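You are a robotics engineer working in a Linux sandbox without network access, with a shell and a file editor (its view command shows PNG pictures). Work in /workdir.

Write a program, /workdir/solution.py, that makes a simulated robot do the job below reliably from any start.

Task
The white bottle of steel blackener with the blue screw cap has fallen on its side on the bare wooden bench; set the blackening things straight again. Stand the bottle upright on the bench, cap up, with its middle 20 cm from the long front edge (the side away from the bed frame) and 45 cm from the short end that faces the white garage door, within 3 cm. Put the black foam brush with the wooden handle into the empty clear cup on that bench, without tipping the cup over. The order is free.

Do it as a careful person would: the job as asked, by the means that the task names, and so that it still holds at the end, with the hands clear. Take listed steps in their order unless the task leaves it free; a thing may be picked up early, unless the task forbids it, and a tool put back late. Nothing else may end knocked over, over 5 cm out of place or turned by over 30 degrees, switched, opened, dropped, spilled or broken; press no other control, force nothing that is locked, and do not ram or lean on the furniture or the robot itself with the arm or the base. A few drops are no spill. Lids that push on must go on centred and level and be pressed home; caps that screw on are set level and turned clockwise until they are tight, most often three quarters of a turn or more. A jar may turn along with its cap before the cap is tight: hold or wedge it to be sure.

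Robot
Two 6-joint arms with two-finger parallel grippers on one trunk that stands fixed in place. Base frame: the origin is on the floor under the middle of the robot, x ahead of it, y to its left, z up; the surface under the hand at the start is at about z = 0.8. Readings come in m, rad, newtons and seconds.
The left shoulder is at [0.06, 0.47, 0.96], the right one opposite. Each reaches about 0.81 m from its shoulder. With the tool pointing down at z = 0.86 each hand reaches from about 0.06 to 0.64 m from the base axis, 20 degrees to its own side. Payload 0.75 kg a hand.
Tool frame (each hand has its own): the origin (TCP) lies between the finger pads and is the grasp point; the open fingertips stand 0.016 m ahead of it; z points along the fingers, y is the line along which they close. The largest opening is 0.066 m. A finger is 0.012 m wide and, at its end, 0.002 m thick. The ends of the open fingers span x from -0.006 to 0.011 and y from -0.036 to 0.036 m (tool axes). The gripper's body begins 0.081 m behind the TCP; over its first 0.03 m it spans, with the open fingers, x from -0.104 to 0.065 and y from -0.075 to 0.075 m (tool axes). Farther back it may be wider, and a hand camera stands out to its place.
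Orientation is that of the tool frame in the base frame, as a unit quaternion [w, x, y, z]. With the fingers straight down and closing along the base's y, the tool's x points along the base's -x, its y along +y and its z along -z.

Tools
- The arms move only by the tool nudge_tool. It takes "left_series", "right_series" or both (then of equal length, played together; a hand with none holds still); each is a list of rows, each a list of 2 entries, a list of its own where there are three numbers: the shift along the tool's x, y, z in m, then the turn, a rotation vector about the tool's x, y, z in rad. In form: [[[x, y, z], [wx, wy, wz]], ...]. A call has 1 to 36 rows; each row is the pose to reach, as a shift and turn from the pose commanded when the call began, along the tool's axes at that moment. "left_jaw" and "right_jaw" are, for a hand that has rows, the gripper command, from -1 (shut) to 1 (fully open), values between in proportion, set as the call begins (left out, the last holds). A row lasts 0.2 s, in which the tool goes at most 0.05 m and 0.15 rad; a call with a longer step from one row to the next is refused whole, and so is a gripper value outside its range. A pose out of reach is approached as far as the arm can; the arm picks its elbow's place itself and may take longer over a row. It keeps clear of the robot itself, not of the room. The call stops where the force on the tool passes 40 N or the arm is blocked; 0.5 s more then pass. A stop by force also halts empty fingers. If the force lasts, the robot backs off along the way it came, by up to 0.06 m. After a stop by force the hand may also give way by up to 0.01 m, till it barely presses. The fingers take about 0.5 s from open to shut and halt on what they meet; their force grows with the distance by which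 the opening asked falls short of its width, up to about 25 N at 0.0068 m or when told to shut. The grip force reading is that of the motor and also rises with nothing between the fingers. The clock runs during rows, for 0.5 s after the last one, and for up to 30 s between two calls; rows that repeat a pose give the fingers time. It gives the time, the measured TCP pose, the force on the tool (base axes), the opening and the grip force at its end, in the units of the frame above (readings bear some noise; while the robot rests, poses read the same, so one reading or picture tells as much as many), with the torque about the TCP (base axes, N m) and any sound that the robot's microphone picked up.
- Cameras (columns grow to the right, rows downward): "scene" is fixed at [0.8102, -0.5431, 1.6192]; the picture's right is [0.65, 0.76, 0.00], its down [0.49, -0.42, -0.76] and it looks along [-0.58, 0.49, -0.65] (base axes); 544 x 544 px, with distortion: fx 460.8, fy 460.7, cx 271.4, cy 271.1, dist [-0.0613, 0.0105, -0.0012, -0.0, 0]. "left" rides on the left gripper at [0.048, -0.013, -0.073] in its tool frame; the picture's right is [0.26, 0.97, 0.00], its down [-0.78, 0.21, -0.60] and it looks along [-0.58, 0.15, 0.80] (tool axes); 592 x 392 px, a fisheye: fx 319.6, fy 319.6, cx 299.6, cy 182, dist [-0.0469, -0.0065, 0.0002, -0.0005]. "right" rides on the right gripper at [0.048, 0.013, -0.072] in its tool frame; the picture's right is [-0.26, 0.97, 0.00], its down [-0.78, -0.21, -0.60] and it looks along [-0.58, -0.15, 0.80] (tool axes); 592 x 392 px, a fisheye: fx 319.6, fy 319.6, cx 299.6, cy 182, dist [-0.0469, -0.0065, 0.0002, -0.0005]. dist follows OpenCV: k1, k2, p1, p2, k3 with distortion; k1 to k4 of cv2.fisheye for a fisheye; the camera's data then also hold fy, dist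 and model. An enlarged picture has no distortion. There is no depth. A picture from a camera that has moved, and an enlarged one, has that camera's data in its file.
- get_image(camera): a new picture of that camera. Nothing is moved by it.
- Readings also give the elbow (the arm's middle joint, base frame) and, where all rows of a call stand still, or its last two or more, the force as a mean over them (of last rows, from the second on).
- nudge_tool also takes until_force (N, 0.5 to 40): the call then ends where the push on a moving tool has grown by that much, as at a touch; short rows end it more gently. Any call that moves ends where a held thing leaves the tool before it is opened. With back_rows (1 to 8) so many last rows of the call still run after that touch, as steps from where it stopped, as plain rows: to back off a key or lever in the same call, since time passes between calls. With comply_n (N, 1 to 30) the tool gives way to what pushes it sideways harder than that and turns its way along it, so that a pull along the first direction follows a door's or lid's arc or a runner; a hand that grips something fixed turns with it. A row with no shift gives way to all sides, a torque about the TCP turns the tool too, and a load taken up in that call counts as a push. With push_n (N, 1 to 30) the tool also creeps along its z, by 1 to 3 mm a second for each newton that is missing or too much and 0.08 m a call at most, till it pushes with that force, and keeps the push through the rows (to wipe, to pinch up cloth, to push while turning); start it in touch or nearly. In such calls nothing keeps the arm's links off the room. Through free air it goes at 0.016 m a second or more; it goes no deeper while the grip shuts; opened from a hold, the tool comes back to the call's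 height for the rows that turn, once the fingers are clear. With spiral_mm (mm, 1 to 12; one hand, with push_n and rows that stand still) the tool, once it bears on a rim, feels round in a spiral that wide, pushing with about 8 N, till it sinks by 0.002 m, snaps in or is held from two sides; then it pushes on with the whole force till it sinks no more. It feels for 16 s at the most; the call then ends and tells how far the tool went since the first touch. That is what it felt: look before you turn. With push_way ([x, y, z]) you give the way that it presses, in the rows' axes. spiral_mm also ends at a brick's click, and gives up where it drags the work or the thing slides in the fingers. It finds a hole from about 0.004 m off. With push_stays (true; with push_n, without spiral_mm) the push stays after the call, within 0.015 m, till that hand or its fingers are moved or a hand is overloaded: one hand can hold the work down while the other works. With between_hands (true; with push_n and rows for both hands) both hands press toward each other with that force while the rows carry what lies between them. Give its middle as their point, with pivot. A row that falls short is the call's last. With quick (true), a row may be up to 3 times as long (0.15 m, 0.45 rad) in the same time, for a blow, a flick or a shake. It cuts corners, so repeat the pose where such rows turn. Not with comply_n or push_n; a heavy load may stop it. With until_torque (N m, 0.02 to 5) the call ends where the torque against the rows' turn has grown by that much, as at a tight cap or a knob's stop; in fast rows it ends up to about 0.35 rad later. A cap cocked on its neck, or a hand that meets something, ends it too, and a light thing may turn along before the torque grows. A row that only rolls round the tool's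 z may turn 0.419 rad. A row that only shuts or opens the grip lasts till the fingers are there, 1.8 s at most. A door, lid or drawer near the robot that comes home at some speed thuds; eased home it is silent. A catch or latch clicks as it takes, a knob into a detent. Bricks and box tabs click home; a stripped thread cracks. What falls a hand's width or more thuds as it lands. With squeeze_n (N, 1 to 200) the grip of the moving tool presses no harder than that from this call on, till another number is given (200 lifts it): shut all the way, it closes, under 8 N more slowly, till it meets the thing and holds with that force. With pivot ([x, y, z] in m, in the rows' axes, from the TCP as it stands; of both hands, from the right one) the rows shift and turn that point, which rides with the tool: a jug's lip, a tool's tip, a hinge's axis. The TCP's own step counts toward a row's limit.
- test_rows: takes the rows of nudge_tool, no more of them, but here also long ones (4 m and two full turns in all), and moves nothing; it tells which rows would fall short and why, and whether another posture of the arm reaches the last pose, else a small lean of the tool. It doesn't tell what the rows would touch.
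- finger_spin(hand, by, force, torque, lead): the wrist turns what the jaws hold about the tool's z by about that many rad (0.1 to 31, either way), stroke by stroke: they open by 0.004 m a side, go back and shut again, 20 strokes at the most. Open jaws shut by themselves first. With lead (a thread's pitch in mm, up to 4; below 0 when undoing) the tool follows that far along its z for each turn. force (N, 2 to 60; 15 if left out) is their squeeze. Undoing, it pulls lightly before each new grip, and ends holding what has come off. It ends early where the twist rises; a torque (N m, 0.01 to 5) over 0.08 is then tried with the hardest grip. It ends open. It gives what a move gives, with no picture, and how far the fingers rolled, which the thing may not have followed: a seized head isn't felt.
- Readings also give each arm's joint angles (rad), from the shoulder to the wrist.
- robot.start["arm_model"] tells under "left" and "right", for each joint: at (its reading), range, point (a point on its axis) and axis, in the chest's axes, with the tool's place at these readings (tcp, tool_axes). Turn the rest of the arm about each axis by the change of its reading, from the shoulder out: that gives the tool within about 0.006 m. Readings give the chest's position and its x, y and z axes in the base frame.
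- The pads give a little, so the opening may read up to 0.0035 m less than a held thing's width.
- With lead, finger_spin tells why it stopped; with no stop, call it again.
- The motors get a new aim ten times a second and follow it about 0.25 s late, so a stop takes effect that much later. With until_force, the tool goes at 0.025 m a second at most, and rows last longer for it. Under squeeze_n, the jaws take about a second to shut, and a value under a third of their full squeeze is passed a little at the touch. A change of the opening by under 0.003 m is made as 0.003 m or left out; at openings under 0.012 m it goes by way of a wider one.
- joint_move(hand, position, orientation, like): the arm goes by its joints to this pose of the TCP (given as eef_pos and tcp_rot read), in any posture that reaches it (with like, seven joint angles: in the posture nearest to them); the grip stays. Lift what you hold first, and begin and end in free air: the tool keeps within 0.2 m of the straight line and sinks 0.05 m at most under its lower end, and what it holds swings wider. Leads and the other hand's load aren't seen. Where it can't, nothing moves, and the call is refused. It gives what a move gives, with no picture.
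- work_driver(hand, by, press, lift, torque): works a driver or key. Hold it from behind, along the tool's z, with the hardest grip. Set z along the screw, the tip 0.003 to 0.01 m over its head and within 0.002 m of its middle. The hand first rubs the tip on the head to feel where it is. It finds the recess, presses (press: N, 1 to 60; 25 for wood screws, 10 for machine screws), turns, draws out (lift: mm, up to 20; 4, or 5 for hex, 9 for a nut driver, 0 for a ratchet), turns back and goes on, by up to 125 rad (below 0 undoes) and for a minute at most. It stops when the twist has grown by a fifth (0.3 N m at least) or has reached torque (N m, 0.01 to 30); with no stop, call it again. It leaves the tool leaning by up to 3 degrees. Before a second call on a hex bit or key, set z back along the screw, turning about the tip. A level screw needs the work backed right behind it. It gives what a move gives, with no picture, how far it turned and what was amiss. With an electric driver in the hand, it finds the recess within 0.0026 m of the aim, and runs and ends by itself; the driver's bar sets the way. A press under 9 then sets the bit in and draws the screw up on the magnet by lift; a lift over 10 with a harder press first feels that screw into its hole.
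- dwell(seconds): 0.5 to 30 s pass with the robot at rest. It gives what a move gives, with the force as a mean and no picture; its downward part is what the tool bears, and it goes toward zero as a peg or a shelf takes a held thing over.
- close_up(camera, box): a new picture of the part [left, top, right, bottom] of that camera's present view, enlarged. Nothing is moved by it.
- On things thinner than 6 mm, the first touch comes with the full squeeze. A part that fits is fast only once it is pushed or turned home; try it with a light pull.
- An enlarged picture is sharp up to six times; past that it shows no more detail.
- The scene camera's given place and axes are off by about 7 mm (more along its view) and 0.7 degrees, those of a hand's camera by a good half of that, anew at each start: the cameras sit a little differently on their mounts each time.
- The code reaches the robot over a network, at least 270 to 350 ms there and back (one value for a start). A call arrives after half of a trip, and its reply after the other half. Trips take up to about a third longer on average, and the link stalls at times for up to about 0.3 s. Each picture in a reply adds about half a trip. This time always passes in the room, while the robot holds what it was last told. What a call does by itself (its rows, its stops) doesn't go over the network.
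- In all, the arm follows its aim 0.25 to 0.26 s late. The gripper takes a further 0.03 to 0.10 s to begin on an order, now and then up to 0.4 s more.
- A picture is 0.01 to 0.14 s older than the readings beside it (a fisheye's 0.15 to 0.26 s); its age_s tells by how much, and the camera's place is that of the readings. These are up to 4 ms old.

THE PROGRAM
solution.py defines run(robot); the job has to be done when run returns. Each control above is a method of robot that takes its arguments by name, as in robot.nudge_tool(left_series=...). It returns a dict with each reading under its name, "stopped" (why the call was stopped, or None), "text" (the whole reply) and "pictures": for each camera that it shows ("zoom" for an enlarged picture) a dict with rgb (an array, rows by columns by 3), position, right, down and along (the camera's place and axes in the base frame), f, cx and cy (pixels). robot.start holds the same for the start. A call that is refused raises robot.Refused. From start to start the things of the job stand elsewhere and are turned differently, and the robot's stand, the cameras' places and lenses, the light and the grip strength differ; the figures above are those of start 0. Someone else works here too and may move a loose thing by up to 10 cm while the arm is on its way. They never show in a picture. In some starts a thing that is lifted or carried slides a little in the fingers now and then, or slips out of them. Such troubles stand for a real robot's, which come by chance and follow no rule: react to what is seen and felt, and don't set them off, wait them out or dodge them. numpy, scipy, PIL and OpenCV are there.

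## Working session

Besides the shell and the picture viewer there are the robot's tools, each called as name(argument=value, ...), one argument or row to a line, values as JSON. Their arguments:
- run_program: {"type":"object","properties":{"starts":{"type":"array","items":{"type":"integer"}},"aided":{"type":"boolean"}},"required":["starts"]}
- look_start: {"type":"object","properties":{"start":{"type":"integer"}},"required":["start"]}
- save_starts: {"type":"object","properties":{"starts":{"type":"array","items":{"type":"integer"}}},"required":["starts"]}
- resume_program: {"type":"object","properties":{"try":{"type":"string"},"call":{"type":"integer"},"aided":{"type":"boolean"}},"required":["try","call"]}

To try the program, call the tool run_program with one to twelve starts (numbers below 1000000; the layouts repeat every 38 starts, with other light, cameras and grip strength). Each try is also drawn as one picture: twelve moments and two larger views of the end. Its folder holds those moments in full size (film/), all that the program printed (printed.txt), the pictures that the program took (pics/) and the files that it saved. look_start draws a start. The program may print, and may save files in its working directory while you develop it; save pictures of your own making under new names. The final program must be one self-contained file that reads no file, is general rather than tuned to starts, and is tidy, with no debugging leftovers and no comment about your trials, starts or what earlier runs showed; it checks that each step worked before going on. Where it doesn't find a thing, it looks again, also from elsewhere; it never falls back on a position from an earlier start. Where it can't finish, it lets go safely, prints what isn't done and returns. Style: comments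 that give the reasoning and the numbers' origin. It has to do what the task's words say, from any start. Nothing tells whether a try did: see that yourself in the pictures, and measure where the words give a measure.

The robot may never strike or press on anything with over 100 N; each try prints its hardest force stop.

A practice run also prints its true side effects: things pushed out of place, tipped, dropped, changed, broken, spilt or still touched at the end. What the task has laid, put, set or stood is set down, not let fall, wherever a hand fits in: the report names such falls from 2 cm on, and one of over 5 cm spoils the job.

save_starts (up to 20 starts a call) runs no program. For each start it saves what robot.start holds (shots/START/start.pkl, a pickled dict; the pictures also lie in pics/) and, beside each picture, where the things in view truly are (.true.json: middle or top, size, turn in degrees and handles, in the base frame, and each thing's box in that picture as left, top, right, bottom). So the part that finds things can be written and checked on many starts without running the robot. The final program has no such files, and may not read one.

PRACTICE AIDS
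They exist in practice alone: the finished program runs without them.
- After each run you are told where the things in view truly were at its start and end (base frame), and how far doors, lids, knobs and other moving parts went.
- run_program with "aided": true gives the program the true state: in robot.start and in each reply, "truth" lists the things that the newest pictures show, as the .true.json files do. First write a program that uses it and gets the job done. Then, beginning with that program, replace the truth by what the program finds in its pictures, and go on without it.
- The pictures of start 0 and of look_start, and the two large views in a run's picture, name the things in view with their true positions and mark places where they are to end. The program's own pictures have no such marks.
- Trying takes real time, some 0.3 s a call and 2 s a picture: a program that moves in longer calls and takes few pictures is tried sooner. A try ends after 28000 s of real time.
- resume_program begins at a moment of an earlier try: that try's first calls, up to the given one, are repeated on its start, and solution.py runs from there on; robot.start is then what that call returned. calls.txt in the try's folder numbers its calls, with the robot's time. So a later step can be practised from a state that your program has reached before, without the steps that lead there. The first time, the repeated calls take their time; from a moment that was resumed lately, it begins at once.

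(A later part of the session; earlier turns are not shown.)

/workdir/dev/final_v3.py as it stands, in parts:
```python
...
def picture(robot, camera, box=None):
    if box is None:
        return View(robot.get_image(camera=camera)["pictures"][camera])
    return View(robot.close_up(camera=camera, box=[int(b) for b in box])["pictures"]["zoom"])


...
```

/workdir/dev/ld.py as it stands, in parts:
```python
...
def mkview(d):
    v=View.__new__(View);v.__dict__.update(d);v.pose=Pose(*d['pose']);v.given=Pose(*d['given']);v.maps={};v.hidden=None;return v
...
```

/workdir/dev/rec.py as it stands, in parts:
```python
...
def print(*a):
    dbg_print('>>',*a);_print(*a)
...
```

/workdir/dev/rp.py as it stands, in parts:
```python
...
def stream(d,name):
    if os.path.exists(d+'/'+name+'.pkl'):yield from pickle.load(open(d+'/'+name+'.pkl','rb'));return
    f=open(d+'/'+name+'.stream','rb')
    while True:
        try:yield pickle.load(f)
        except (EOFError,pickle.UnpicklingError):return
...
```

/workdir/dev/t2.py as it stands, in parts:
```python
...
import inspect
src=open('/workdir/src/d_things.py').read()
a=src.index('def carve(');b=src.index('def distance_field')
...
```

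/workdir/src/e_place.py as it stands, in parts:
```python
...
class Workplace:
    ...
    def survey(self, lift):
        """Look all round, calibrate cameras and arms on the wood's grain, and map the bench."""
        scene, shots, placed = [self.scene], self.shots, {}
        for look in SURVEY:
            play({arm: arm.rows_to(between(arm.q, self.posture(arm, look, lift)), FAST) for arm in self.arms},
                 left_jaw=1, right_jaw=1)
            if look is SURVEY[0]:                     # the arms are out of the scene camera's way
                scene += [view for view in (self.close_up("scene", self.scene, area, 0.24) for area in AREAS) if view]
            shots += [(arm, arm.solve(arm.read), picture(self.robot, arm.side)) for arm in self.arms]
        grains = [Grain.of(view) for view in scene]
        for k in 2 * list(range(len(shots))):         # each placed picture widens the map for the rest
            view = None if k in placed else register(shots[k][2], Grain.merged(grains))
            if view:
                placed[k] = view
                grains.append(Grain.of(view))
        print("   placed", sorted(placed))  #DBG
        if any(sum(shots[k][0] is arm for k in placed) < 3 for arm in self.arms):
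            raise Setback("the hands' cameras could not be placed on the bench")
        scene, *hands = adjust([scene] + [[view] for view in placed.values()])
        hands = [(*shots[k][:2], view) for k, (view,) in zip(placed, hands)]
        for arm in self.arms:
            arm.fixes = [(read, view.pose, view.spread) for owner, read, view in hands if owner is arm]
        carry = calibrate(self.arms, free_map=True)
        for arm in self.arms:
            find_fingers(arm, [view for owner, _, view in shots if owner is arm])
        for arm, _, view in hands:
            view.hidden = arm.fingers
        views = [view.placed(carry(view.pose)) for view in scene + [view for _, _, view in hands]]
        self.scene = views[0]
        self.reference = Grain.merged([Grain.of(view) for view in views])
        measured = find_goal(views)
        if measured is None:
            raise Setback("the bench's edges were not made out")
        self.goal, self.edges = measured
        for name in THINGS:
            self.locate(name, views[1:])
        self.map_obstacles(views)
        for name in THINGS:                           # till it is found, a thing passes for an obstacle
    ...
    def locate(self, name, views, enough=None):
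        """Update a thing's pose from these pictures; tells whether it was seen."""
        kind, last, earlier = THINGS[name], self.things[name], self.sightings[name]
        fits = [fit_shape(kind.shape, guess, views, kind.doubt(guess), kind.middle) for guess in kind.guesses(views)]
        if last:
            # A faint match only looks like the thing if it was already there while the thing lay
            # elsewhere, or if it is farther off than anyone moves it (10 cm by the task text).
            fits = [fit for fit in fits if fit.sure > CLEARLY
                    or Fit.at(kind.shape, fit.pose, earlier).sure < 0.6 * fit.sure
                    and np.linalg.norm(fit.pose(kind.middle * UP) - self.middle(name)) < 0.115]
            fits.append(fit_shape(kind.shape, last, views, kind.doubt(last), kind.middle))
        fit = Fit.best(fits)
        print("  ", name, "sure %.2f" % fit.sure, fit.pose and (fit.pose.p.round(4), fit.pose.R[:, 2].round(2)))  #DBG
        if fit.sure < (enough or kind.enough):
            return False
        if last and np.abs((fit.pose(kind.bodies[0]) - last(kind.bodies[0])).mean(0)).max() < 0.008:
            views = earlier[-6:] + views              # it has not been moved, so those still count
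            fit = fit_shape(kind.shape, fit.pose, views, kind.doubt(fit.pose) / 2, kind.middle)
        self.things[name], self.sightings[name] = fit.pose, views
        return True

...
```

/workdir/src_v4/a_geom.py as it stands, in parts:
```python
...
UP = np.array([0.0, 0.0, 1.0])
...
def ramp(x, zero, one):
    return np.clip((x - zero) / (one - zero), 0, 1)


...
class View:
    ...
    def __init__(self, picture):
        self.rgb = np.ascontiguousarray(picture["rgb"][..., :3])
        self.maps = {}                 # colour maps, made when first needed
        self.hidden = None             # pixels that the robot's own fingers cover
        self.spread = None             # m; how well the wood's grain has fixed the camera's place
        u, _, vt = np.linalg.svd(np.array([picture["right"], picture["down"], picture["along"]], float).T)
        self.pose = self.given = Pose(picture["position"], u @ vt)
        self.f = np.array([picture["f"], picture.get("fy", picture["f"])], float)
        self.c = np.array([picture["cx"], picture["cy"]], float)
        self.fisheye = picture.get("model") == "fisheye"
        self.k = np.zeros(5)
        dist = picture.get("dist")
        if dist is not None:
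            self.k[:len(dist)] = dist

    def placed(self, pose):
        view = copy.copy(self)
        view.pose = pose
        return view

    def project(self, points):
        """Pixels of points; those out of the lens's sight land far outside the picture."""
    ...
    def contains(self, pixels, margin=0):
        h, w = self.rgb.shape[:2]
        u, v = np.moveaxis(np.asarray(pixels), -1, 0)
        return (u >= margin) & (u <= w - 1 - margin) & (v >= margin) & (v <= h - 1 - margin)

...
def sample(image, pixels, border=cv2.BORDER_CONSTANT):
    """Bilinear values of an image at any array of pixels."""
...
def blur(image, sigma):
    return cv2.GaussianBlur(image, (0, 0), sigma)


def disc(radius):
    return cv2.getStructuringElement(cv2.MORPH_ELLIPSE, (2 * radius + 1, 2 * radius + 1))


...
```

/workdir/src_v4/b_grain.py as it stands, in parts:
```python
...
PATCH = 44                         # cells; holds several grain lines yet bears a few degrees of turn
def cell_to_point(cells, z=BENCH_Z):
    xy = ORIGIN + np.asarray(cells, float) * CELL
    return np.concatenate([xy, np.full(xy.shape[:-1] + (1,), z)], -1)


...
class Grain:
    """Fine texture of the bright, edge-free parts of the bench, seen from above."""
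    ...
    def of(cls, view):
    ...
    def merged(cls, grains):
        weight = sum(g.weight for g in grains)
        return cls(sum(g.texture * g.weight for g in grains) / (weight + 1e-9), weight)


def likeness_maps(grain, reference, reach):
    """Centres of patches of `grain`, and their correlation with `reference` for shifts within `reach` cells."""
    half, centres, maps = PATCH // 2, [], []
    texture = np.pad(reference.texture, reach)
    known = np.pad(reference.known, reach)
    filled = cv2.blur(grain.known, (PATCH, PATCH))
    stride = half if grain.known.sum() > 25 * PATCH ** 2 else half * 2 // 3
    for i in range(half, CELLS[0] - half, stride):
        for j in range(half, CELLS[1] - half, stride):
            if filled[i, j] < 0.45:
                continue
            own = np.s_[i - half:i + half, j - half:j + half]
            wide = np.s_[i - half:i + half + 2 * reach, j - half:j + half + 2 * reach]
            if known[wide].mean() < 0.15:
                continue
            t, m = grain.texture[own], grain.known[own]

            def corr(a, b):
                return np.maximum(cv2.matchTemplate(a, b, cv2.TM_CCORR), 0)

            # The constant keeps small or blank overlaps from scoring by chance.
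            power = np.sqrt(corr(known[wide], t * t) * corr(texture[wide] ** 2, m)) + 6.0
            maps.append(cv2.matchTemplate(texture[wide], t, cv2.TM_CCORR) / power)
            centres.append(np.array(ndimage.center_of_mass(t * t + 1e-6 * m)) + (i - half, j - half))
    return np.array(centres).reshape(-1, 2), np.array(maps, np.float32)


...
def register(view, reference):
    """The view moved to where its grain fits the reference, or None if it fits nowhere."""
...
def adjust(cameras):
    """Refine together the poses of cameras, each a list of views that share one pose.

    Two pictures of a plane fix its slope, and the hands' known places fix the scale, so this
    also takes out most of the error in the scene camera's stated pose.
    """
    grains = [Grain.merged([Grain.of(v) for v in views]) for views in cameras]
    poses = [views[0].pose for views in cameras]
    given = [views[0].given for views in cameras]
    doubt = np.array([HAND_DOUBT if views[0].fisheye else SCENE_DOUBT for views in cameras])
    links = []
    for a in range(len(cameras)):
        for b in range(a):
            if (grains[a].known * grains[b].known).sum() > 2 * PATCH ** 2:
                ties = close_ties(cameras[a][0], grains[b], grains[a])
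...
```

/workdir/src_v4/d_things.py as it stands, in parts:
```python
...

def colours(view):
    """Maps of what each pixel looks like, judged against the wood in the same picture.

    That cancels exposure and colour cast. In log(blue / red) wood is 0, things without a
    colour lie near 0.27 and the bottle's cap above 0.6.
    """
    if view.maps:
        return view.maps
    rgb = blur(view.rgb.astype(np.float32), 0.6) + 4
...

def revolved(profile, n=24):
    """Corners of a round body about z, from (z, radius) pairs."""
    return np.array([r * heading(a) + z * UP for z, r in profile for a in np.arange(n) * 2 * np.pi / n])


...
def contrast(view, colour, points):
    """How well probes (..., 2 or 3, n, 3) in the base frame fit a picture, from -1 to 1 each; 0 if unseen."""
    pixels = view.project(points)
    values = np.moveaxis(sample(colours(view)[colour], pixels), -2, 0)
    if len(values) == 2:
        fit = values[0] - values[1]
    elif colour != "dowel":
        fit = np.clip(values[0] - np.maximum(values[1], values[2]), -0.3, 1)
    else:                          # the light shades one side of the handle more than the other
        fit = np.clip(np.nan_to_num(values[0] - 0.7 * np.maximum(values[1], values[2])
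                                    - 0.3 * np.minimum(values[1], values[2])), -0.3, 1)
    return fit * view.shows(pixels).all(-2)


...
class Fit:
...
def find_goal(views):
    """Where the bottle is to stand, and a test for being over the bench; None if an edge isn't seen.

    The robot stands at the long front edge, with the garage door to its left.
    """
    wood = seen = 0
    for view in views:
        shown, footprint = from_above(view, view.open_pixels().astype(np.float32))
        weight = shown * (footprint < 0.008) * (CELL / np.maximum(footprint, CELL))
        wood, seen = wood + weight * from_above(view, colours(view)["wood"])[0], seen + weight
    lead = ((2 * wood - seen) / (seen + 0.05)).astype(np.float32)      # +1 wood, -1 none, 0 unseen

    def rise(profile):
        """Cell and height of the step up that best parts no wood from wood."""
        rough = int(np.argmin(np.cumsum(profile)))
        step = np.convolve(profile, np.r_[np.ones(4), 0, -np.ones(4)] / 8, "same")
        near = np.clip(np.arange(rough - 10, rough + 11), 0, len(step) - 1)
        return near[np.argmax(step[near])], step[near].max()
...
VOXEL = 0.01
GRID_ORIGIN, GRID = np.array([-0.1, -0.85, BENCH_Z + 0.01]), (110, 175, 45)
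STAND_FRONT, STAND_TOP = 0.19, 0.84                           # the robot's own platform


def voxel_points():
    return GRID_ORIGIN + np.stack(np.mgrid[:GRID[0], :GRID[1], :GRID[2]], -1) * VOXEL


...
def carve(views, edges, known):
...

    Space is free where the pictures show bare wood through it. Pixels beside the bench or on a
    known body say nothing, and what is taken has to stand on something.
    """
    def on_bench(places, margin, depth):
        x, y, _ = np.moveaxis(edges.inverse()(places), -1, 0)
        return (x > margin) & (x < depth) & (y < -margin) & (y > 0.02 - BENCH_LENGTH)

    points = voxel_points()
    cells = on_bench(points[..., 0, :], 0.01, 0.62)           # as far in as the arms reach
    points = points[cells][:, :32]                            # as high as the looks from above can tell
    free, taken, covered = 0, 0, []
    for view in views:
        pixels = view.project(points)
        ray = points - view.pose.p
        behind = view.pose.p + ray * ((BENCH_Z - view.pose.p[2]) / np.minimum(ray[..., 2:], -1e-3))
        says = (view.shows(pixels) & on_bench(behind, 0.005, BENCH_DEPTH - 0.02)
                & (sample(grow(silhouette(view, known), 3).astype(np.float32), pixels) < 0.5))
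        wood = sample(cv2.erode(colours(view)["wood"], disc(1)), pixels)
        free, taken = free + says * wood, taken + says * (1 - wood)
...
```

```bash
cd /workdir && cat dev/rec.py; echo ------; cat dev/rp.py; echo ------; cat dev/rp_pics.py; echo -----; cat dev/lib.py; echo ----; cat src/c_arm.py; find runs -name "*.pkl" -o -name "*.pk*" | head -50
```

```text
# ---- development only
import pickle as _pk, resource as _rs
_R=None;_F=open('dbg.txt','w');_print=print;_L=open('log.stream','wb');_V=open('views.stream','wb')
def dbg_print(*a):
    _print('[%d]'%(_R.n if _R else 0),*a,file=_F,flush=True)
def print(*a):
    dbg_print('>>',*a);_print(*a)
class _Rec:
    def __init__(s,robot):
        s.r=robot;s.start=robot.start;s.Refused=robot.Refused;s.n=0;s.last={};s.truth=None;_pk.dump(('start',{},robot.start),_L)
    def __getattr__(s,name):
        def f(**k):
            try: r=getattr(s.r,name)(**k)
            except s.Refused as e:
                print('REFUSED',name,e);raise
            s.n+=1
            _pk.dump((name,k,dict(r,pictures={}) if name=='nudge_tool' else r),_L);_L.flush()
            if r.get('stopped'):dbg_print('STOP',r['stopped'])
            for t in r.get('truth') or []:
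                v=(t.get('centre'),t.get('yaw'),t.get('tilt'))
                o=s.last.get(t['name'])
                if t['name'] in('blackener bottle','foam brush','mixing cup') and (o is None or np.abs(np.array(v[0])-o[0]).max()>0.0015):
                    dbg_print('      TRUE',t['name'],*v);s.last[t['name']]=v
            return r
        return f
_run=run
def run(robot):
    global _R
    _R=_Rec(robot)
    try:_run(_R)
    finally:dbg_print('maxrss MB',_rs.getrusage(0).ru_maxrss//1024,'cpu',_rs.getrusage(0).ru_utime)
_look=Workplace.look
def _look2(self,target,radius,arms):
    vs=_look(self,target,radius,arms)
    th={n:(p and (p.p,p.R)) for n,p in self.things.items()}
    for a in self.arms:
        th[a.side]=(a.tool.p,a.tool.R)
        if a.hold:th['load']=(a.load.p,a.load.R)
    _pk.dump((_R.n,th,[dict(rgb=v.rgb,f=v.f,c=v.c,k=v.k,fisheye=v.fisheye,pose=(v.pose.p,v.pose.R),given=(v.given.p,v.given.R),hidden=v.hidden) for v in vs]),_V);_V.flush()
    return vs
Workplace.look=_look2
------
exec(open('/workdir/dev/ld.py').read())
import os
def stream(d,name):
    if os.path.exists(d+'/'+name+'.pkl'):yield from pickle.load(open(d+'/'+name+'.pkl','rb'));return
    f=open(d+'/'+name+'.stream','rb')
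    while True:
        try:yield pickle.load(f)
        except (EOFError,pickle.UnpicklingError):return
class Replay:
    class Refused(Exception):pass
    def __init__(s,d):
        s.L=list(stream(d,'log'));s.start=s.L[0][2];s.i=0
    def __getattr__(s,name):
        def f(**k):
            s.i+=1;n,kk,r=s.L[s.i];assert n==name,(s.i,n,name);return r
        return f
def surveyed(d):
    import os
    r=Replay(d);P=Workplace(r);P.survey(0.0);return P,r
def show_field(P,fn='/workdir/dev/o.png',extra=()):
    H=(P.field<0).sum(2);im=cv2.applyColorMap(np.uint8(np.clip(H*9,0,255)),cv2.COLORMAP_JET);im[H==0]=(255,255,255)
    im=cv2.resize(im,None,fx=8,fy=8,interpolation=cv2.INTER_NEAREST)
    px=lambda p:tuple(np.round(((p-GRID_ORIGIN)[1::-1]/VOXEL+0.5)*8).astype(int))
    for n,pose in P.things.items():
        if pose:
            for b in THINGS[n].bodies:cv2.polylines(im,[cv2.convexHull(np.array([px(p) for p in pose(b)]))],True,(0,0,0),1)
    cv2.circle(im,px(P.goal),28,(0,160,0),1)
    cv2.imwrite(fn,im[200:800,150:1350][::-1,::-1])
def looks(d):
    out=[]
    for n,th,vs in stream(d,'views'):
        V=[]
        for x in vs:v=mkview(x);v.hidden=x['hidden'];V.append(v)
        out.append((n,{k:p and Pose(*p) for k,p in th.items()},V))
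    return out
def showviews(V,cols=4,sc=0.7,labels=None,fn='/workdir/dev/o.png'):
    fs=[]
    for k,v in enumerate(V):cv2.imwrite('/tmp/v%d.png'%k,bgr(v) if isinstance(v,View) else v);fs.append('/tmp/v%d.png'%k)
    mont(fs,fn,cols,sc,labels or [str(k) for k in range(len(V))])
def survey_views(d):
    import os
    fn=d+'/sv.pkl'
    if not os.path.exists(fn):
        got=[];loc=Workplace.locate
        class Done(Exception):pass
        def grab(self,name,views):got.append([self.scene]+views);raise Done
        Workplace.locate=grab
        try:surveyed(d)
        except Done:pass
        Workplace.locate=loc
        pickle.dump([dict(rgb=v.rgb,f=v.f,c=v.c,k=v.k,fisheye=v.fisheye,pose=(v.pose.p,v.pose.R),given=(v.given.p,v.given.R),hidden=v.hidden) for v in got[0]],open(fn,'wb'))
    V=[]
    for x in pickle.load(open(fn,'rb')):v=mkview(x);v.hidden=x['hidden'];V.append(v)
    return V
------
# rebuild calibrated views of a run from its pics/ folder
exec(open('/workdir/dev/rp.py').read())
def loadpic(fn):
    j=json.load(open(fn[:-4]+'.json'));j['rgb']=cv2.imread(fn)[...,::-1].copy();return j
class PicRobot:
    class Refused(Exception):pass
    def __init__(s,d,start):
        s.start=pickle.load(open('/workdir/shots/%d/start.pkl'%start,'rb'))
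        s.files=[f for f in sorted(glob.glob(d+'/pics/*.png')) if not os.path.basename(f).startswith('000')];s.i=0
        s.mount={}
    def reading(s,side):
        f=next(f for f in s.files[s.i:] if f.endswith(side+'.png'))
        t=View(loadpic(f)).given@s.mount[side].inverse();x,y,z,w=Rotation.from_matrix(np.array(t.R)).as_quat()
        return {side+'_eef_pos':t.p,side+'_tcp_rot':[w,x,y,z],side+'_finger_gap':0.066,side+'_contact_force':[0,0,0]}
    def nudge_tool(s,**k):return dict(stopped=None,**s.reading('left'),**s.reading('right'))
    def get_image(s,camera):
        f=s.files[s.i];assert f.endswith(camera+'.png'),(f,camera);s.i+=1;return dict(pictures={camera:loadpic(f)})
    def close_up(s,camera,box):
        f=s.files[s.i];assert f.endswith('zoom.png'),f;s.i+=1;return dict(pictures={'zoom':loadpic(f)})
    def goto(s,n):s.i=next(k for k,f in enumerate(s.files) if os.path.basename(f).startswith('%03d'%n))
def picworld(d,start):
    r=PicRobot(d,start);P=Workplace(r);r.mount={a.side:a.stated_mount for a in P.arms};P.survey(0.0);return P,r
-----
import glob,sys
sys.path.insert(0,'/workdir/dev')
for f in sorted(glob.glob('/workdir/src/*.py')): exec(compile(open(f).read(),f,'exec'))
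from mont import mont
import pickle,json,time
np.set_printoptions(precision=3,suppress=True,linewidth=160)
def pic(r): return list(r['pictures'].values())[0]
def bgr(v): return v.rgb[...,::-1].copy()
----


# --------------------------------------------------------------------- arms

OPEN = 0.066                       # widest opening of the fingers, m
# Angles used here: azimuth, lean of the upper arm, elbow, forearm roll, wrist bend, wrist twist.
# The limits lie inside the joints' ranges, and keep the elbow and wrist off their straight
# (singular) postures, where the robot could pick another posture than the planned one.
LOW = np.array([-1.9, -0.85, 0.35, -2.0, 0.30, -2.92])
HIGH = np.array([1.9, 1.25, 2.60, 2.0, 2.12, 2.92])
# Corner of a fingertip that is nearest the hand's camera, in tool axes (text and pictures).
TIP_CORNER = np.array([0.0084, OPEN / 2, 0.0155])
# Balls round a finger (how far outside its pad, z, radius) and round the hand (x, y, z, radius).
FINGER_BALLS = [(0.002, 0.010, 0.007), (0.007, -0.010, 0.011), (0.013, -0.036, 0.017), (0.020, -0.066, 0.023)]
HAND_BALLS = [(0, -0.05, -0.105, 0.03), (0, 0, -0.105, 0.03), (0, 0.05, -0.105, 0.03), (0, 0, -0.15, 0.042),
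              (-0.082, 0, -0.105, 0.032), (-0.045, 0, -0.125, 0.028)]
# A joint comes to rest this far (rad) short of its aim; a little under what the readings show.
FRICTION = np.array([0.002, 0.012, 0.006, 0.002, 0.004, 0.002])
FAST, STEADY, SLOW = 0.04, 0.02, 0.01                 # m per row of 0.2 s


class Setback(Exception):
    """A step did not work out."""


def between(a, b, step=0.04):
    """Straight way from angles a to angles b, without a."""
    n = int(np.abs(b - a).max() / step) + 1
    return a + (b - a) * (np.arange(1, n + 1) / n)[:, None]


class Arm:
    """One arm. Its `q` and `tool` are the real ones: the readings corrected by the calibration."""

    def __init__(self, robot, side):
        self.robot, self.side, self.sign = robot, side, 1 if side == "left" else -1
        model, chest = robot.start["arm_model"][side], np.array(robot.start["chest position"])
        shoulder, elbow, wrist = (chest + model["point"][k] for k in (1, 3, 5))
        self.shoulder = shoulder
        self.links = np.linalg.norm(np.diff([shoulder, elbow, wrist, chest + model["tcp"]], axis=0), axis=1)
        self.offsets = np.zeros(6)                    # real minus read angles
        self.to_tool = Pose((0, 0, 0))                # real tool in the frame at the chain's end
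        self.fixes = []                               # (read angles, camera's pose by the grain, its spread)
        self.fingers = None                           # pixels of its camera that the open fingers cover
        self.hold = None                              # the tool's pose in the frame of the thing it grips
        self.sag = np.zeros(6)                        # read minus commanded angles, friction apart
        self.sides = np.zeros(6)                      # the way each joint last went
        self.note(robot.start)
        self.command = self.read
        self.to_camera = self.stated_mount = self.read.inverse() @ View(robot.start["pictures"][side]).given

    def note(self, reply):
        w, x, y, z = reply[self.side + "_tcp_rot"]
        self.read = Pose(reply[self.side + "_eef_pos"], Rotation.from_quat([x, y, z, w]).as_matrix())
        self.gap, self.force = reply[self.side + "_finger_gap"], reply[self.side + "_contact_force"]

    def chain(self, q):
        """Poses of the chain's end, and places of the elbow and wrist, for any stack of angles."""
        base = about(2, q[..., 0])
        fore = base @ about(1, q[..., 1] + q[..., 2])
        R = fore @ about(2, q[..., 3]) @ about(1, q[..., 4]) @ about(2, q[..., 5])
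        elbow = self.shoulder + self.links[0] * (base @ about(1, q[..., 1]))[..., 2]
        wrist = elbow + self.links[1] * fore[..., 2]
        return Pose(wrist + self.links[2] * R[..., 2], R), elbow, wrist

    def solve(self, end):
        """Angles for poses of the chain's end; the elbow's is 0 where they are out of reach."""
        upper, fore, last = self.links
        w = end.p - last * end.R[..., 2] - self.shoulder
        out = np.hypot(w[..., 0], w[..., 1])
        elbow = np.arccos(np.clip((out ** 2 + w[..., 2] ** 2 - upper ** 2 - fore ** 2) / (2 * upper * fore), -1, 1))
        azimuth = np.arctan2(w[..., 1], w[..., 0])
        lean = np.arctan2(out, w[..., 2]) - np.arctan2(fore * np.sin(elbow), upper + fore * np.cos(elbow))
        M = np.swapaxes(about(2, azimuth) @ about(1, lean + elbow), -1, -2) @ end.R
        return np.stack([azimuth, lean, elbow, np.arctan2(M[..., 1, 2], M[..., 0, 2]),
                         np.arccos(np.clip(M[..., 2, 2], -1, 1)), np.arctan2(M[..., 2, 1], -M[..., 2, 0])], -1)

    def angles(self, tools):
        return self.solve(tools @ self.to_tool.inverse())

    def tool_at(self, q):
        return self.chain(q)[0] @ self.to_tool

    def camera_at(self, q):
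        return self.chain(q)[0] @ self.to_camera

    @property
    def q(self):
        return self.solve(self.read) + self.offsets

    @property
    def tool(self):
        return self.tool_at(self.q)

    @property
    def load(self):
        """Pose of the gripped thing."""
        return self.tool @ self.hold.inverse()

    def balls(self, q, gap):
        """Centres (..., n, 3) and radii of balls that cover the hand and the forearm; fingertips first."""
        end, elbow, wrist = self.chain(q)
        fingers = [(0.003, side * (gap / 2 + y), z, r) for y, z, r in FINGER_BALLS for side in (-1, 1)]
        hand = np.array(fingers + HAND_BALLS + [(0.054, -self.sign * 0.013, -0.081, 0.018)])
        fore = wrist[..., None, :] + (elbow - wrist)[..., None, :] * np.linspace(0, 1, 6)[:, None]
        return np.concatenate([(end @ self.to_tool)(hand[:, :3]), fore], -2), np.r_[hand[:, 3], [0.042] * 6]

    def hidden_in(self, view):
        """Pixels of the hand's camera that the fingers cover at their present opening."""
        own = view.placed(self.to_camera)
        rays = own.lens_rays(view.pixels()) @ own.pose.R.T
        # The fingers' faces toward the camera lie about in one plane, and slide along it.
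        points = own.pose.p + rays * (TIP_CORNER[0] - own.pose.p[0]) / np.minimum(rays[..., :1], -1e-3)
        points[..., 1] += np.sign(points[..., 1]) * (OPEN - self.gap) / 2
        return self.fingers | (sample(self.fingers.astype(np.float32), own.project(points)) > 0.5)

    def rows_to(self, way, pace):
        """Commanded poses along a way of real angles, at `pace` m and about three times as many rad a row.

        Each joint is aimed past its goal by its friction, on the side that it is going.
        """
        aims, last = [self.solve(self.command)], self.q
        for q in way:
            goes = np.abs(q - last) > 0.002           # less is the readings' noise
            self.sides, last = np.where(goes, np.sign(q - last), self.sides), np.where(goes, q, last)
            aims.append(q - self.offsets - self.sag + FRICTION * self.sides)
        aims = np.array(aims)
        ends = self.chain(aims)[0]
        turns = np.arccos(np.clip((np.einsum("nij,nij->n", ends.R[1:], ends.R[:-1]) - 1) / 2, -1, 1))
        steps = np.max([np.linalg.norm(np.diff(ends.p, axis=0), axis=1) / pace, turns / min(0.13, 3 * pace + 0.03),
                        np.abs(np.diff(aims, axis=0)).max(1) / 0.16], axis=0)
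        clock = np.r_[0, np.cumsum(steps + 1e-6)]
        n = int(np.ceil(clock[-1] * 1.05))
        times = np.arange(1, n + 1) / n * clock[-1]
        return self.chain(np.stack([np.interp(times, clock, a) for a in aims.T], -1))[0]

    def follow(self, way, pace, touching=False, **options):
        play({self: self.rows_to(way, pace)}, touching, **options)

    def settle(self, q, within, tries=3):
        """Creep on till the readings put the tool at these angles."""
        for _ in range(tries):
            miss = self.tool.minus(self.tool_at(q))
            if np.linalg.norm(miss[:3]) < within and np.linalg.norm(miss[3:]) < 8 * within:
                return
            self.follow([q], SLOW)

    def jaw(self, gap):
        return {self.side + "_jaw": float(2 * gap / OPEN - 1)}

    def grip(self, gap):
        """Open or shut the fingers on the spot."""
        play({self: self.command.shifted(np.zeros((3, 3)))}, True, **self.jaw(gap))


def play(moves, touching=False, **options):
    """Run {arm: stack of commanded poses} together; a stop by the robot raises Setback."""
    length = max(len(poses.p) for poses in moves.values()) + 1          # the extra row lets the arm catch up
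    for first in range(0, length, 36):
        call, ends = dict(options), {}
        for arm, poses in moves.items():
            part = poses[np.minimum(np.arange(first, min(first + 36, length)), len(poses.p) - 1)]
            steps = arm.command.inverse() @ part
            call[arm.side + "_series"] = np.stack([steps.p, turn_vector(steps.R)], 1).tolist()
            ends[arm] = part[-1]
        reply = arm.robot.nudge_tool(**call)
        for arm, end in ends.items():
            arm.note(reply)
            arm.command = arm.read if reply["stopped"] else end         # a stop resets the robot's aim
        if reply["stopped"]:
            raise Setback("the robot stopped: %s" % reply["stopped"])
    for arm in () if touching else moves:             # a touch would pass for sag
        arm.sag = np.clip(arm.solve(arm.read) - arm.solve(arm.command) + FRICTION * arm.sides, -0.05, 0.05)


def picture(robot, camera, box=None):
    if box is None:
        return View(robot.get_image(camera=camera)["pictures"][camera])
    return View(robot.close_up(camera=camera, box=[int(b) for b in box])["pictures"]["zoom"])


def calibrate(arms, free_map):
    """Fit each arm's joint offsets and camera mount to its registered pictures.

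    With free_map the map may also slide, turn and scale on the bench; the returned function
    carries a pose of the old map into the new one.
    """
    middle = np.array([0.4, 0.0, BENCH_Z])
    # Wrist joints bear most of the 2 to 6 degrees; the mount is off by about 4 mm and 0.4 degrees.
    doubt = np.r_[[0.015] * 3, [0.05] * 3, [0.004] * 3, [0.007] * 3]
    map_doubt = np.array([0.02, 0.02, 0.02, 0.01]) * (1 if free_map else 0)

    def carried(x):
        dx, dy, yaw, scale = x[:4] * map_doubt
        Q = turn(UP * yaw)
        return lambda pose: Pose(middle + (dx, dy, 0) + (1 + scale) * (pose.p - middle) @ Q.T, Q @ pose.R)

    def residuals(x):
        out, carry = [x], carried(x)
        for arm, own in zip(arms, x[4:].reshape(-1, 12) * doubt):
            reads, poses, spreads = zip(*arm.fixes)
            seen = carry(Pose([pose.p for pose in poses], [pose.R for pose in poses]))
            miss = (arm.chain(np.array(reads) + own[:6])[0] @ arm.stated_mount.nudged(own[6:])).minus(seen)
            # The model follows the registered poses to about 1 mm and 0.15 degrees.
            usual = np.outer(np.hypot(spreads, 0.001), [1, 1, 1, 2.5, 2.5, 2.5])
            out.append(softened(miss / usual / 2.5) * 2.5)
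        return np.concatenate(out)

    x = least_squares(residuals, np.zeros(4 + 12 * len(arms)), max_nfev=30).x
    carry = carried(x)
    for arm, own in zip(arms, x[4:].reshape(-1, 12) * doubt):
        arm.offsets, arm.to_camera = own[:6], arm.stated_mount.nudged(own[6:])
        arm.fixes = [(read, carry(pose), spread) for read, pose, spread in arm.fixes]
    return carry


def find_fingers(arm, views):
    """Note which pixels the open fingers hide, and place the real tool by their tips' corners."""
    # The fingers are dark in every picture, while each spot behind them is bright in some.
    light = np.max([blur(v.rgb.astype(np.float32).mean(2), 0.7) for v in views], axis=0)
    own = views[0].placed(arm.to_camera)
    corners, found = np.array([TIP_CORNER * (1, side, 1) for side in (-1, 1)]), []
    arm.fingers = grow(light < 0.4 * np.percentile(light, 70), 4)
    for corner in corners:
        u, v = np.round(own.project(corner)).astype(int) - 35
        crop = cv2.resize(light[v:v + 71, u:u + 71], None, fx=4, fy=4, interpolation=cv2.INTER_CUBIC)
        parts = ndimage.label(crop <= np.percentile(crop, [3, 50]) @ (0.6, 0.4))[0]
        rows, columns = np.nonzero(parts == np.bincount(parts[parts > 0]).argmax())
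        k = np.argmax(-np.sign(corner[1]) * 0.5 * columns - 0.85 * rows)     # farthest up and inward
        found.append((u + (columns[k] - 1.5) / 4, v + (rows[k] - 1.5) / 4))
    fit = least_squares(lambda d: np.r_[(own.project(corners + d) - found).ravel(), d / 0.004], np.zeros(3))
    if np.abs(fit.fun[:4]).max() < 3 and np.linalg.norm(fit.x) < 0.009:
        arm.to_tool = Pose(fit.x)
runs/009_start23/log.pkl
runs/014_start3/views.pkl
runs/014_start3/log.pkl
runs/014_start3/sv.pkl
runs/010_start5/cal.pkl
runs/010_start5/hull.pkl
runs/010_start5/log.pkl
runs/010_start7/cal.pkl
runs/010_start7/hull.pkl
runs/010_start7/log.pkl
runs/008_start23/cal.pkl
runs/008_start23/hull.pkl
runs/008_start23/log.pkl
runs/034_start7006/state.pkl
runs/010_start6/cal.pkl
runs/010_start6/hull.pkl
runs/010_start6/log.pkl
runs/012_start2/views.pkl
runs/012_start2/log.pkl
runs/014_start8/views.pkl
runs/014_start8/log.pkl
runs/014_start8/sv.pkl
runs/010_start4/cal.pkl
runs/010_start4/hull.pkl
runs/010_start4/log.pkl
runs/007_start14/log.pkl
runs/013_start4/views.pkl
runs/013_start4/log.pkl
runs/013_start4/sv.pkl
runs/032_start7006/state.pkl
runs/010_start10/cal.pkl
runs/010_start10/hull.pkl
runs/010_start10/log.pkl
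runs/035_start7006/state.pkl
runs/013_start3/views.pkl
runs/013_start3/log.pkl
runs/013_start7/views.pkl
runs/013_start7/log.pkl
runs/013_start7/sv.pkl
runs/029_start7001/state.pkl
runs/014_start13/views.pkl
runs/014_start13/log.pkl
runs/014_start13/sv.pkl
runs/014_start10/views.pkl
runs/014_start10/log.pkl
runs/014_start10/sv.pkl
runs/010_start2/cal.pkl
runs/010_start2/hull.pkl
runs/010_start2/log.pkl
runs/012_start1/views.pkl
```

```bash
cd /workdir && grep -h maxrss runs/03[0-7]_*/dbg.txt | sort | uniq | head -30; ls runs/037_start7001 runs/037_start13; diff <(grep -v '^\s*$' runs/037_start13/solution.py | head -1900) <(cat src/?_*.py | sed -E '/#DBG/s/print\(/dbg_print(/' | grep -v '^\s*$') | head -60; python -c "
import numpy,scipy,cv2,resource
from scipy import ndimage
from scipy.optimize import least_squares
from scipy.spatial import cKDTree
from scipy.spatial.transform import Rotation
print(numpy.__version__,scipy.__version__,cv2.__version__,resource.getrusage(0).ru_maxrss//1024)"; cat dev/ld.py
```

```text
[124] maxrss MB 564 cpu 68.577367
[125] maxrss MB 564 cpu 68.442281
[150] maxrss MB 537 cpu 75.302948
[166] maxrss MB 567 cpu 82.753142
[196] maxrss MB 576 cpu 92.228101
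[197] maxrss MB 559 cpu 86.040082
[197] maxrss MB 582 cpu 88.305908
[230] maxrss MB 586 cpu 103.884263
[231] maxrss MB 551 cpu 102.115049
[238] maxrss MB 574 cpu 102.804712
[253] maxrss MB 533 cpu 109.229778
runs/037_start13:
calls.txt
dbg.txt
film
film.png
log.stream
pics
printed.txt
solution.py
views.stream

runs/037_start7001:
calls.txt
dbg.txt
film
film.png
log.stream
pics
printed.txt
solution.py
views.stream
1471a1472
>     arm.settle(way[-1], 0.006, 1)                     # friction may hold the hand a centimetre too high
1540,1600d1540
< np.set_printoptions(precision=3,suppress=True,linewidth=200)
< # ---- development only
< import pickle as _pk, resource as _rs
< _R=None;_F=open('dbg.txt','w');_print=print;_L=open('log.stream','wb');_V=open('views.stream','wb')
< def dbg_print(*a):
<     _print('[%d]'%(_R.n if _R else 0),*a,file=_F,flush=True)
< def print(*a):
<     dbg_print('>>',*a);_print(*a)
< class _Rec:
<     def __init__(s,robot):
<         s.r=robot;s.start=robot.start;s.Refused=robot.Refused;s.n=0;s.last={};s.truth=None;_pk.dump(('start',{},robot.start),_L)
<     def __getattr__(s,name):
<         def f(**k):
<             try: r=getattr(s.r,name)(**k)
<             except s.Refused as e:
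<                 print('REFUSED',name,e);raise
<             s.n+=1
<             _pk.dump((name,k,dict(r,pictures={}) if name=='nudge_tool' else r),_L);_L.flush()
<             if r.get('stopped'):dbg_print('STOP',r['stopped'])
<             for t in r.get('truth') or []:
<                 v=(t.get('centre'),t.get('yaw'),t.get('tilt'))
<                 o=s.last.get(t['name'])
<                 if t['name'] in('blackener bottle','foam brush','mixing cup') and (o is None or np.abs(np.array(v[0])-o[0]).max()>0.0015):
<                     dbg_print('      TRUE',t['name'],*v);s.last[t['name']]=v
<             return r
<         return f
< _run=run
< def run(robot):
<     global _R
<     _R=_Rec(robot)
<     try:_run(_R)
<     finally:dbg_print('maxrss MB',_rs.getrusage(0).ru_maxrss//1024,'cpu',_rs.getrusage(0).ru_utime)
< _look=Workplace.look
< def _look2(self,target,radius,arms):
<     vs=_look(self,target,radius,arms)
<     th={n:(p and (p.p,p.R)) for n,p in self.things.items()}
<     for a in self.arms:
<         th[a.side]=(a.tool.p,a.tool.R)
<         if a.hold:th['load']=(a.load.p,a.load.R)
<     _pk.dump((_R.n,th,[dict(rgb=v.rgb,f=v.f,c=v.c,k=v.k,fisheye=v.fisheye,pose=(v.pose.p,v.pose.R),given=(v.given.p,v.given.R),hidden=v.hidden) for v in vs]),_V);_V.flush()
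<     return vs
< Workplace.look=_look2
< # ---- test only: the program believes a wrong grip, and its first in-hand look fails
< _n=[0,0]
< def _carry2(place,plan):
<     arm=plan.arm
<     if plan.final and not _n[0]:
<         _n[0]=1
<         for sw,ro in((0.7,0.6),(-0.7,0.6),(0.7,-0.6),(-0.7,-0.6),(0.5,0),(-0.5,0)):
<             load=arm.tool@plan.grip.inverse()
<             fake=((load@Pose(0.03*UP)).nudged(np.r_[0,0,0,sw*arm.tool.R[:,1]])@Pose(-0.04*UP,about(2,ro))).inverse()@arm.tool
<             ways,cost=insertions(place,arm,fake)
<             if np.isfinite(cost.min()):
<                 dbg_print('FAKE',sw,ro);arm.hold=fake;plan=plan._replace(grip=fake,onward=ways[(cost+0.3*effort(ways[:,0]-arm.q)).argmin()]);break
<     return carry_brush(place,plan)
< JOBS['brush']=JOBS['brush']._replace(carry=_carry2)
< _cg=check_grip
2.3.5 1.16.1 4.12.0 89
exec(open('/workdir/dev/lib.py').read())
def mkview(d):
    v=View.__new__(View);v.__dict__.update(d);v.pose=Pose(*d['pose']);v.given=Pose(*d['given']);v.maps={};v.hidden=None;return v
def loadcal(d):
    c=pickle.load(open(d+'/cal.pkl','rb'))
    return [mkview(x) for x in c['scene']],{s:[mkview(x) for x in c['hand'][s]] for s in c['hand']},c['truth']
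DIRS=['runs/010_start%d'%i for i in range(12)]+['runs/008_start23']
class R: pass
def loadarms(d):
    c=pickle.load(open(d+'/cal.pkl','rb'));r=R();r.start=pickle.load(open(d+'/log.pkl','rb'))[0][2]
    out={}
    for s,x in c['arms'].items():
        a=Arm(r,s);a.offsets=x['offsets'];a.to_camera=Pose(*x['cam']);a.fixes=list(zip(x['q'],[mkview(v) for v in c['hand'][s]]));out[s]=a
    return out

def loadviews(d):
    sc,h,tr=loadcal(d);A=loadarms(d);views=list(sc[1:])
    for a in A.values():
        vs=[v for q,v in a.fixes];find_fingers(a,vs)
        for v in vs:v.hidden=a.fingers
        views+=vs
    return views,A,tr,sc
def draw(v,shape,pose,im=None,col=(0,0,255),k=1):
    im=bgr(v) if im is None else im
    eye=pose.inverse()(v.pose.p)
    for c,b,w in shape:
        P=edge_probes(b,eye,0)[0] if w is None else b
        for u in v.project(pose(P)):cv2.circle(im,tuple(np.round(u*k).astype(int)),1,col,-1)
    return im
```

```bash
sleep 45; cat /tmp/a.txt
```

```text
(no output)
```

```bash
for i in $(seq 100); do pgrep -f dev/mem.py >/dev/null || break; sleep 5; done; cat /tmp/a.txt
```

```text
Setback: the robot stopped: stopped in row 8 (left hand): the held thing left the tool; the commanded pose is now the measured one
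Setback: the robot stopped: stopped in row 9 (left hand): the held thing left the tool; the commanded pose is now the measured one
Setback: the brush has been moved
Done: the bottle stands on its place and the brush is in the cup.
runs/037_start13 calls 253 worst diff 0 maxrss 539 rss [95, 360, 360, 365, 374, 401, 469, 487, 501, 517] cpu 183
  spots            peak  377 own   57 before  353
  locate           peak  377 own   58 before  337
  seek             peak  377 own   62 before  325
  register         peak  374 own   55 before  327
  look             peak  374 own   52 before  325
  colours          peak  373 own   20 before  363
  likeness_maps    peak  364 own   37 before  355
  fit_held         peak  347 own   37 before  310
  route            peak  346 own   20 before  326
  watch            peak  346 own   21 before  325
  calibrate        peak  328 own    0 before  327
  hazard           peak  311 own    7 before  307
  brush_grasps     peak  311 own    8 before  303
  plan_brush       peak  311 own    8 before  303
  insertions       peak  308 own    1 before  307
  carve            peak  297 own   77 before  220
  survey           peak  297 own  295 before    2
  distance_field   peak  282 own   61 before  220
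  find_goal        peak  246 own  125 before  120
  adjust           peak  222 own  110 before  112
  plan_bottle      peak  191 own    6 before  185
```

```bash
cd /workdir && python - <<'EOF'
import re
def sub(fn,a,b,n=1):
    s=open(fn).read();assert s.count(a)==n,(fn,a,s.count(a));open(fn,'w').write(s.replace(a,b))
# ---- colour maps: each made only when it is asked for
f='src/d_things.py';s=open(f).read()
i,j=s.index('def colours(view):'),s.index('def revolved(')
s=s[:i]+'''def colour_map(view, colour):
    """How much each pixel looks like this colour, judged against the wood in the same picture.

    That cancels exposure and colour cast. In log(blue / red) wood is 0, things without a
    colour lie near 0.27 and the bottle's cap above 0.6.
    """
    if colour in view.maps:
        return view.maps[colour]
    rgb = blur(view.rgb.astype(np.float32), 0.6) + 4
    if view.wood is None:
        pixels = view.project(cell_to_point(np.stack(np.mgrid[30:500:4, 100:1030:4], -1)))
        top = sample(rgb, pixels[view.contains(pixels, 2)]) if view.contains(pixels, 2).any() else rgb.reshape(-1, 3)
        top = top[top.sum(1) >= 0.7 * np.percentile(top.sum(1), 90)]
        top = top[top[:, 2] / top[:, 0] <= np.percentile(top[:, 2] / top[:, 0], 60)]      # leaves the bottle out
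        view.wood = np.median(top, axis=0)
    r, g, b = (channel / level for channel, level in zip(cv2.split(rgb), view.wood))
    light, tint = (r + g + b) / 3, np.log(b / r)
    # Where the wood is overexposed its colour is lost, and only brightness tells it from steel.
    shade = 0.5 + 0.3 * ramp(view.wood[1], 235, 255)
    wood = ramp(np.abs(tint + 0.02), 0.17, 0.11) * ramp(light, shade, shade + 0.12)
    dark, blue = ramp(light, 0.72, 0.5) * ramp(tint, 0.02, 0.14), ramp(tint, 0.38, 0.56)
    view.maps[colour] = dict(
        wood=wood,
        white=ramp(tint, 0.04, 0.15) * ramp(light, 0.45, 0.95) * ramp(tint, 0.6, 0.45),
        blue=blue,
        cap=0.65 * dark + 0.35 * cv2.dilate(blue, disc(2)) * dark,       # in shade its blue turns grey
        black=dark * ramp(tint, 0.65, 0.5),
        pitch=ramp(light, 0.48, 0.32),                                   # darker than the cup's wall
        rim=np.log(np.maximum(b, 0.6)) / 0.2,
        dowel=np.where(wood > 0.1, (np.log(light) - 0.5 * tint) / 0.12, np.nan))[colour].astype(np.float32)
    return view.maps[colour]


'''+s[j:]
s=s.replace('colours(view)[colour]','colour_map(view, colour)').replace('colours(view)["wood"]','colour_map(view, "wood")')
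open(f,'w').write(s)
sub('src/a_geom.py','''        self.maps = {}                 # colour maps, made when first needed
''','''        self.maps = {}                 # colour maps of about 1 MB each, made when first needed
        self.wood = None               # the bench's colour in this picture
''')
sub('src/a_geom.py','''    def placed(self, pose):
        view = copy.copy(self)
        view.pose = pose
''','''    def placed(self, pose):
        """A copy with this pose and without the maps."""
        view = copy.copy(self)
        view.pose, view.maps = pose, {}
''')
sub('src/e_place.py','''        self.things[name], self.sightings[name] = fit.pose, views
''','''        self.things[name], self.sightings[name] = fit.pose, [view.placed(view.pose) for view in views]
''')
EOF
grep -n "colours(" src/*; sed -n 12,76p src/b_grain.py; python - <<'EOF'
exec(open('/workdir/dev/rp.py').read())
old={};exec(open('/workdir/dev/final_v3.py').read(),old)
it=stream('/workdir/runs/037_start13','views')
for _ in range(3):
    n,th,vs=next(it)
    for x in vs:
        a=mkview(x);a.wood=None;b=mkview(x)
        t=time.process_time();o=old['colours'](b);t1=time.process_time()
        same=[np.array_equal(o[c],colour_map(a,c),equal_nan=True) for c in o];t2=time.process_time()
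        print(a.rgb.shape,all(same),{str(m.dtype) for m in o.values()},'%.0f ms old, %.0f ms per map'%((t1-t)*1e3,(t2-t1)*1e3/8))
EOF
```

```text
PATCH = 44                         # cells; holds several grain lines yet bears a few degrees of turn


def cell_to_point(cells, z=BENCH_Z):
    xy = ORIGIN + np.asarray(cells, float) * CELL
    return np.concatenate([xy, np.full(xy.shape[:-1] + (1,), z)], -1)


def from_above(view, image, z=BENCH_Z):
    """`image`, taken in `view`, laid on the level plane z; and the m per pixel there (inf outside)."""
    coarse = np.stack(np.meshgrid(*[np.arange(1.5, n, 4) for n in CELLS], indexing="ij"), -1)
    points = cell_to_point(coarse, z)
    pixels = view.project(points).astype(np.float32)
    distance = np.linalg.norm(points - view.pose.p, axis=-1)
    footprint = distance ** 2 / (view.f[0] * max(view.pose.p[2] - z, 1e-3))
    pixels = cv2.resize(pixels, CELLS[::-1])
    footprint = cv2.resize(footprint.astype(np.float32), CELLS[::-1])
    footprint[~view.contains(pixels, 2)] = np.inf
    return cv2.remap(image, pixels, None, cv2.INTER_LINEAR), footprint


class Grain:
    """Fine texture of the bright, edge-free parts of the bench, seen from above."""

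    def __init__(self, texture, weight):
        self.texture, self.weight = texture, weight
        self.known = (weight > 0).astype(np.float32)

    @classmethod
    def of(cls, view):
        # Blue counts most: on pale wood it is the last channel to saturate.
        light = view.rgb.astype(np.float32) @ np.float32([0.15, 0.3, 0.55])
        near = (view.pose.p[2] - BENCH_Z) * 1.3 / view.f[0]
        light = blur(light, float(np.clip(0.4 * CELL / near, 0.3, 2.0)))
        top, footprint = from_above(view, light)
        seen = footprint < 0.006
        if seen.sum() < 500:
            return cls(np.zeros(CELLS, np.float32), np.zeros(CELLS, np.float32))
        log = np.log(top + 5)
        knotless = cv2.morphologyEx(log, cv2.MORPH_CLOSE, disc(4))
        edge = cv2.morphologyEx(knotless, cv2.MORPH_GRADIENT, disc(2)) > 0.16
        bright = knotless > np.percentile(log[seen], 85) - 0.6
        known = shrink(seen & bright & ~edge & (top < 251), 2).astype(np.float32)
        if known.sum() < 500:
            return cls(np.zeros(CELLS, np.float32), np.zeros(CELLS, np.float32))

        def mean(sigma):
            return blur(log * known, sigma) / (blur(known, sigma) + 1e-4)

        detail = mean(1.0) - mean(4.0)
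        typical = np.median(np.abs(detail[known > 0])) + 1e-4
        return cls(np.tanh(detail / (7 * typical)) * known, known / np.maximum(footprint, CELL) ** 2)

    @classmethod
    def merged(cls, grains):
        weight = sum(g.weight for g in grains)
        return cls(sum(g.texture * g.weight for g in grains) / (weight + 1e-9), weight)


def likeness_maps(grain, reference, reach):
    """Centres of patches of `grain`, and their correlation with `reference` for shifts within `reach` cells."""
    half, centres, maps = PATCH // 2, [], []
    texture = np.pad(reference.texture, reach)
    known = np.pad(reference.known, reach)
    filled = cv2.blur(grain.known, (PATCH, PATCH))
(544, 544, 3) True {'float32'} 18 ms old, 6 ms per map
(392, 592, 3) True {'float32'} 12 ms old, 4 ms per map
(392, 592, 3) True {'float32'} 11 ms old, 4 ms per map
(544, 544, 3) True {'float32'} 13 ms old, 6 ms per map
(392, 592, 3) True {'float32'} 10 ms old, 4 ms per map
(544, 544, 3) True {'float32'} 14 ms old, 7 ms per map
(392, 592, 3) True {'float32'} 11 ms old, 4 ms per map
```

```bash
cd /workdir && python - <<'EOF'
def sub(fn,a,b,n=1):
    s=open(fn).read();assert s.count(a)==n,(fn,a,s.count(a));open(fn,'w').write(s.replace(a,b))
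g='src/b_grain.py'
sub(g,'''        self.texture, self.weight = texture, weight
        self.known = (weight > 0).astype(np.float32)
''','''        self.texture, self.weight = texture, weight

    @property
    def known(self):
        return (self.weight > 0).astype(np.float32)
''')
sub(g,'''        weight = sum(g.weight for g in grains)
        return cls(sum(g.texture * g.weight for g in grains) / (weight + 1e-9), weight)
''','''        total = weight = 0
        for grain in grains:
            total, weight = total + grain.texture * grain.weight, weight + grain.weight
        return cls(total / (weight + 1e-9), weight)
''')
sub(g,'''    known = np.pad(reference.known, reach)
    filled = cv2.blur(grain.known, (PATCH, PATCH))
    stride = half if grain.known.sum() > 25 * PATCH ** 2 else half * 2 // 3
''','''    known, mask = np.pad(reference.known, reach), grain.known
    filled = cv2.blur(mask, (PATCH, PATCH))
    stride = half if mask.sum() > 25 * PATCH ** 2 else half * 2 // 3
''')
sub(g,'t, m = grain.texture[own], grain.known[own]','t, m = grain.texture[own], mask[own]')
sub(g,'np.array(centres).reshape(-1, 2), np.array(maps, np.float32)','np.array(centres).reshape(-1, 2), maps')
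sub(g,'grains = [Grain.merged([Grain.of(v) for v in views]) for views in cameras]','grains = [Grain.merged(map(Grain.of, views)) for views in cameras]')
p='src/e_place.py'
sub(p,'''        grains = [Grain.of(view) for view in scene]
''','''        self.reference = Grain.merged(map(Grain.of, scene))
''')
sub(p,'register(shots[k][2], Grain.merged(grains))','register(shots[k][2], self.reference)')
sub(p,'''                placed[k] = view
                grains.append(Grain.of(view))
''','''                placed[k], self.reference = view, Grain.merged([self.reference, Grain.of(view)])
''')
sub(p,'self.reference = Grain.merged([Grain.of(view) for view in views])','self.reference = Grain.merged(map(Grain.of, views))')
d='src/d_things.py'
sub(d,'''STAND_FRONT, STAND_TOP = 0.19, 0.84                           # the robot's own platform


def voxel_points():
    return GRID_ORIGIN + np.stack(np.mgrid[:GRID[0], :GRID[1], :GRID[2]], -1) * VOXEL
''','''FLOOR = GRID_ORIGIN + np.stack(np.mgrid[:GRID[0], :GRID[1], :1], -1) * VOXEL      # the lowest voxels' middles
STAND_FRONT, STAND_LAYERS = 0.19, 3                           # the robot's own platform, up to z = 0.84
''')
sub(d,'''    points = voxel_points()
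    cells = on_bench(points[..., 0, :], 0.01, 0.62)           # as far in as the arms reach
    points = points[cells][:, :32]                            # as high as the looks from above can tell
''','''    cells = on_bench(FLOOR[:, :, 0], 0.01, 0.62)              # as far in as the arms reach
    points = FLOOR[cells] + np.outer(np.arange(32) * VOXEL, UP)       # as high as the looks from above can tell
''')
sub(d,'''    points = voxel_points()
    solid = (np.arange(GRID[2]) < heights[..., None]) | ((points[..., 0] < STAND_FRONT) & (points[..., 2] < STAND_TOP))
''','''    solid = np.arange(GRID[2]) < np.maximum(heights[..., None], STAND_LAYERS * (FLOOR[..., 0] < STAND_FRONT))
''')
EOF
python -c "
import numpy as np
print([(k,0.8+0.01+k*0.01<0.84) for k in range(5)])"
grep -n "STAND_TOP\|voxel_points\|\.known" src/*
export OMP_NUM_THREADS=1 OPENBLAS_NUM_THREADS=1
(python dev/mem.py runs/037_start13 t > /tmp/a.txt 2>&1 &) ; python dev/mem.py runs/037_start7001 n; for i in $(seq 80); do pgrep -f dev/mem.py >/dev/null || break; sleep 5; done; cat /tmp/a.txt
```

```text
[(0, True), (1, True), (2, True), (3, False), (4, False)]
src/b_grain.py:80:    known, mask = np.pad(reference.known, reach), grain.known
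src/b_grain.py:217:            if (grains[a].known * grains[b].known).sum() > 2 * PATCH ** 2:
runs/037_start7001 calls 54 worst diff 0.0095 maxrss 344 rss [94, 98, 101, 285, 285, 285, 285, 285, 285] cpu 36
Traceback (most recent call last):
  File "/workdir/dev/mem.py", line 39, in <module>
    for n in 'register adjust calibrate carve distance_field find_goal spots plan_bottle plan_brush colours likeness_maps fit_held insertions brush_grasps'.split():G[n]=wrap(n,G[n])
                                                                                                                                                                                ~^^^
KeyError: 'colours'DIVERGED shape at 54 left_series
```

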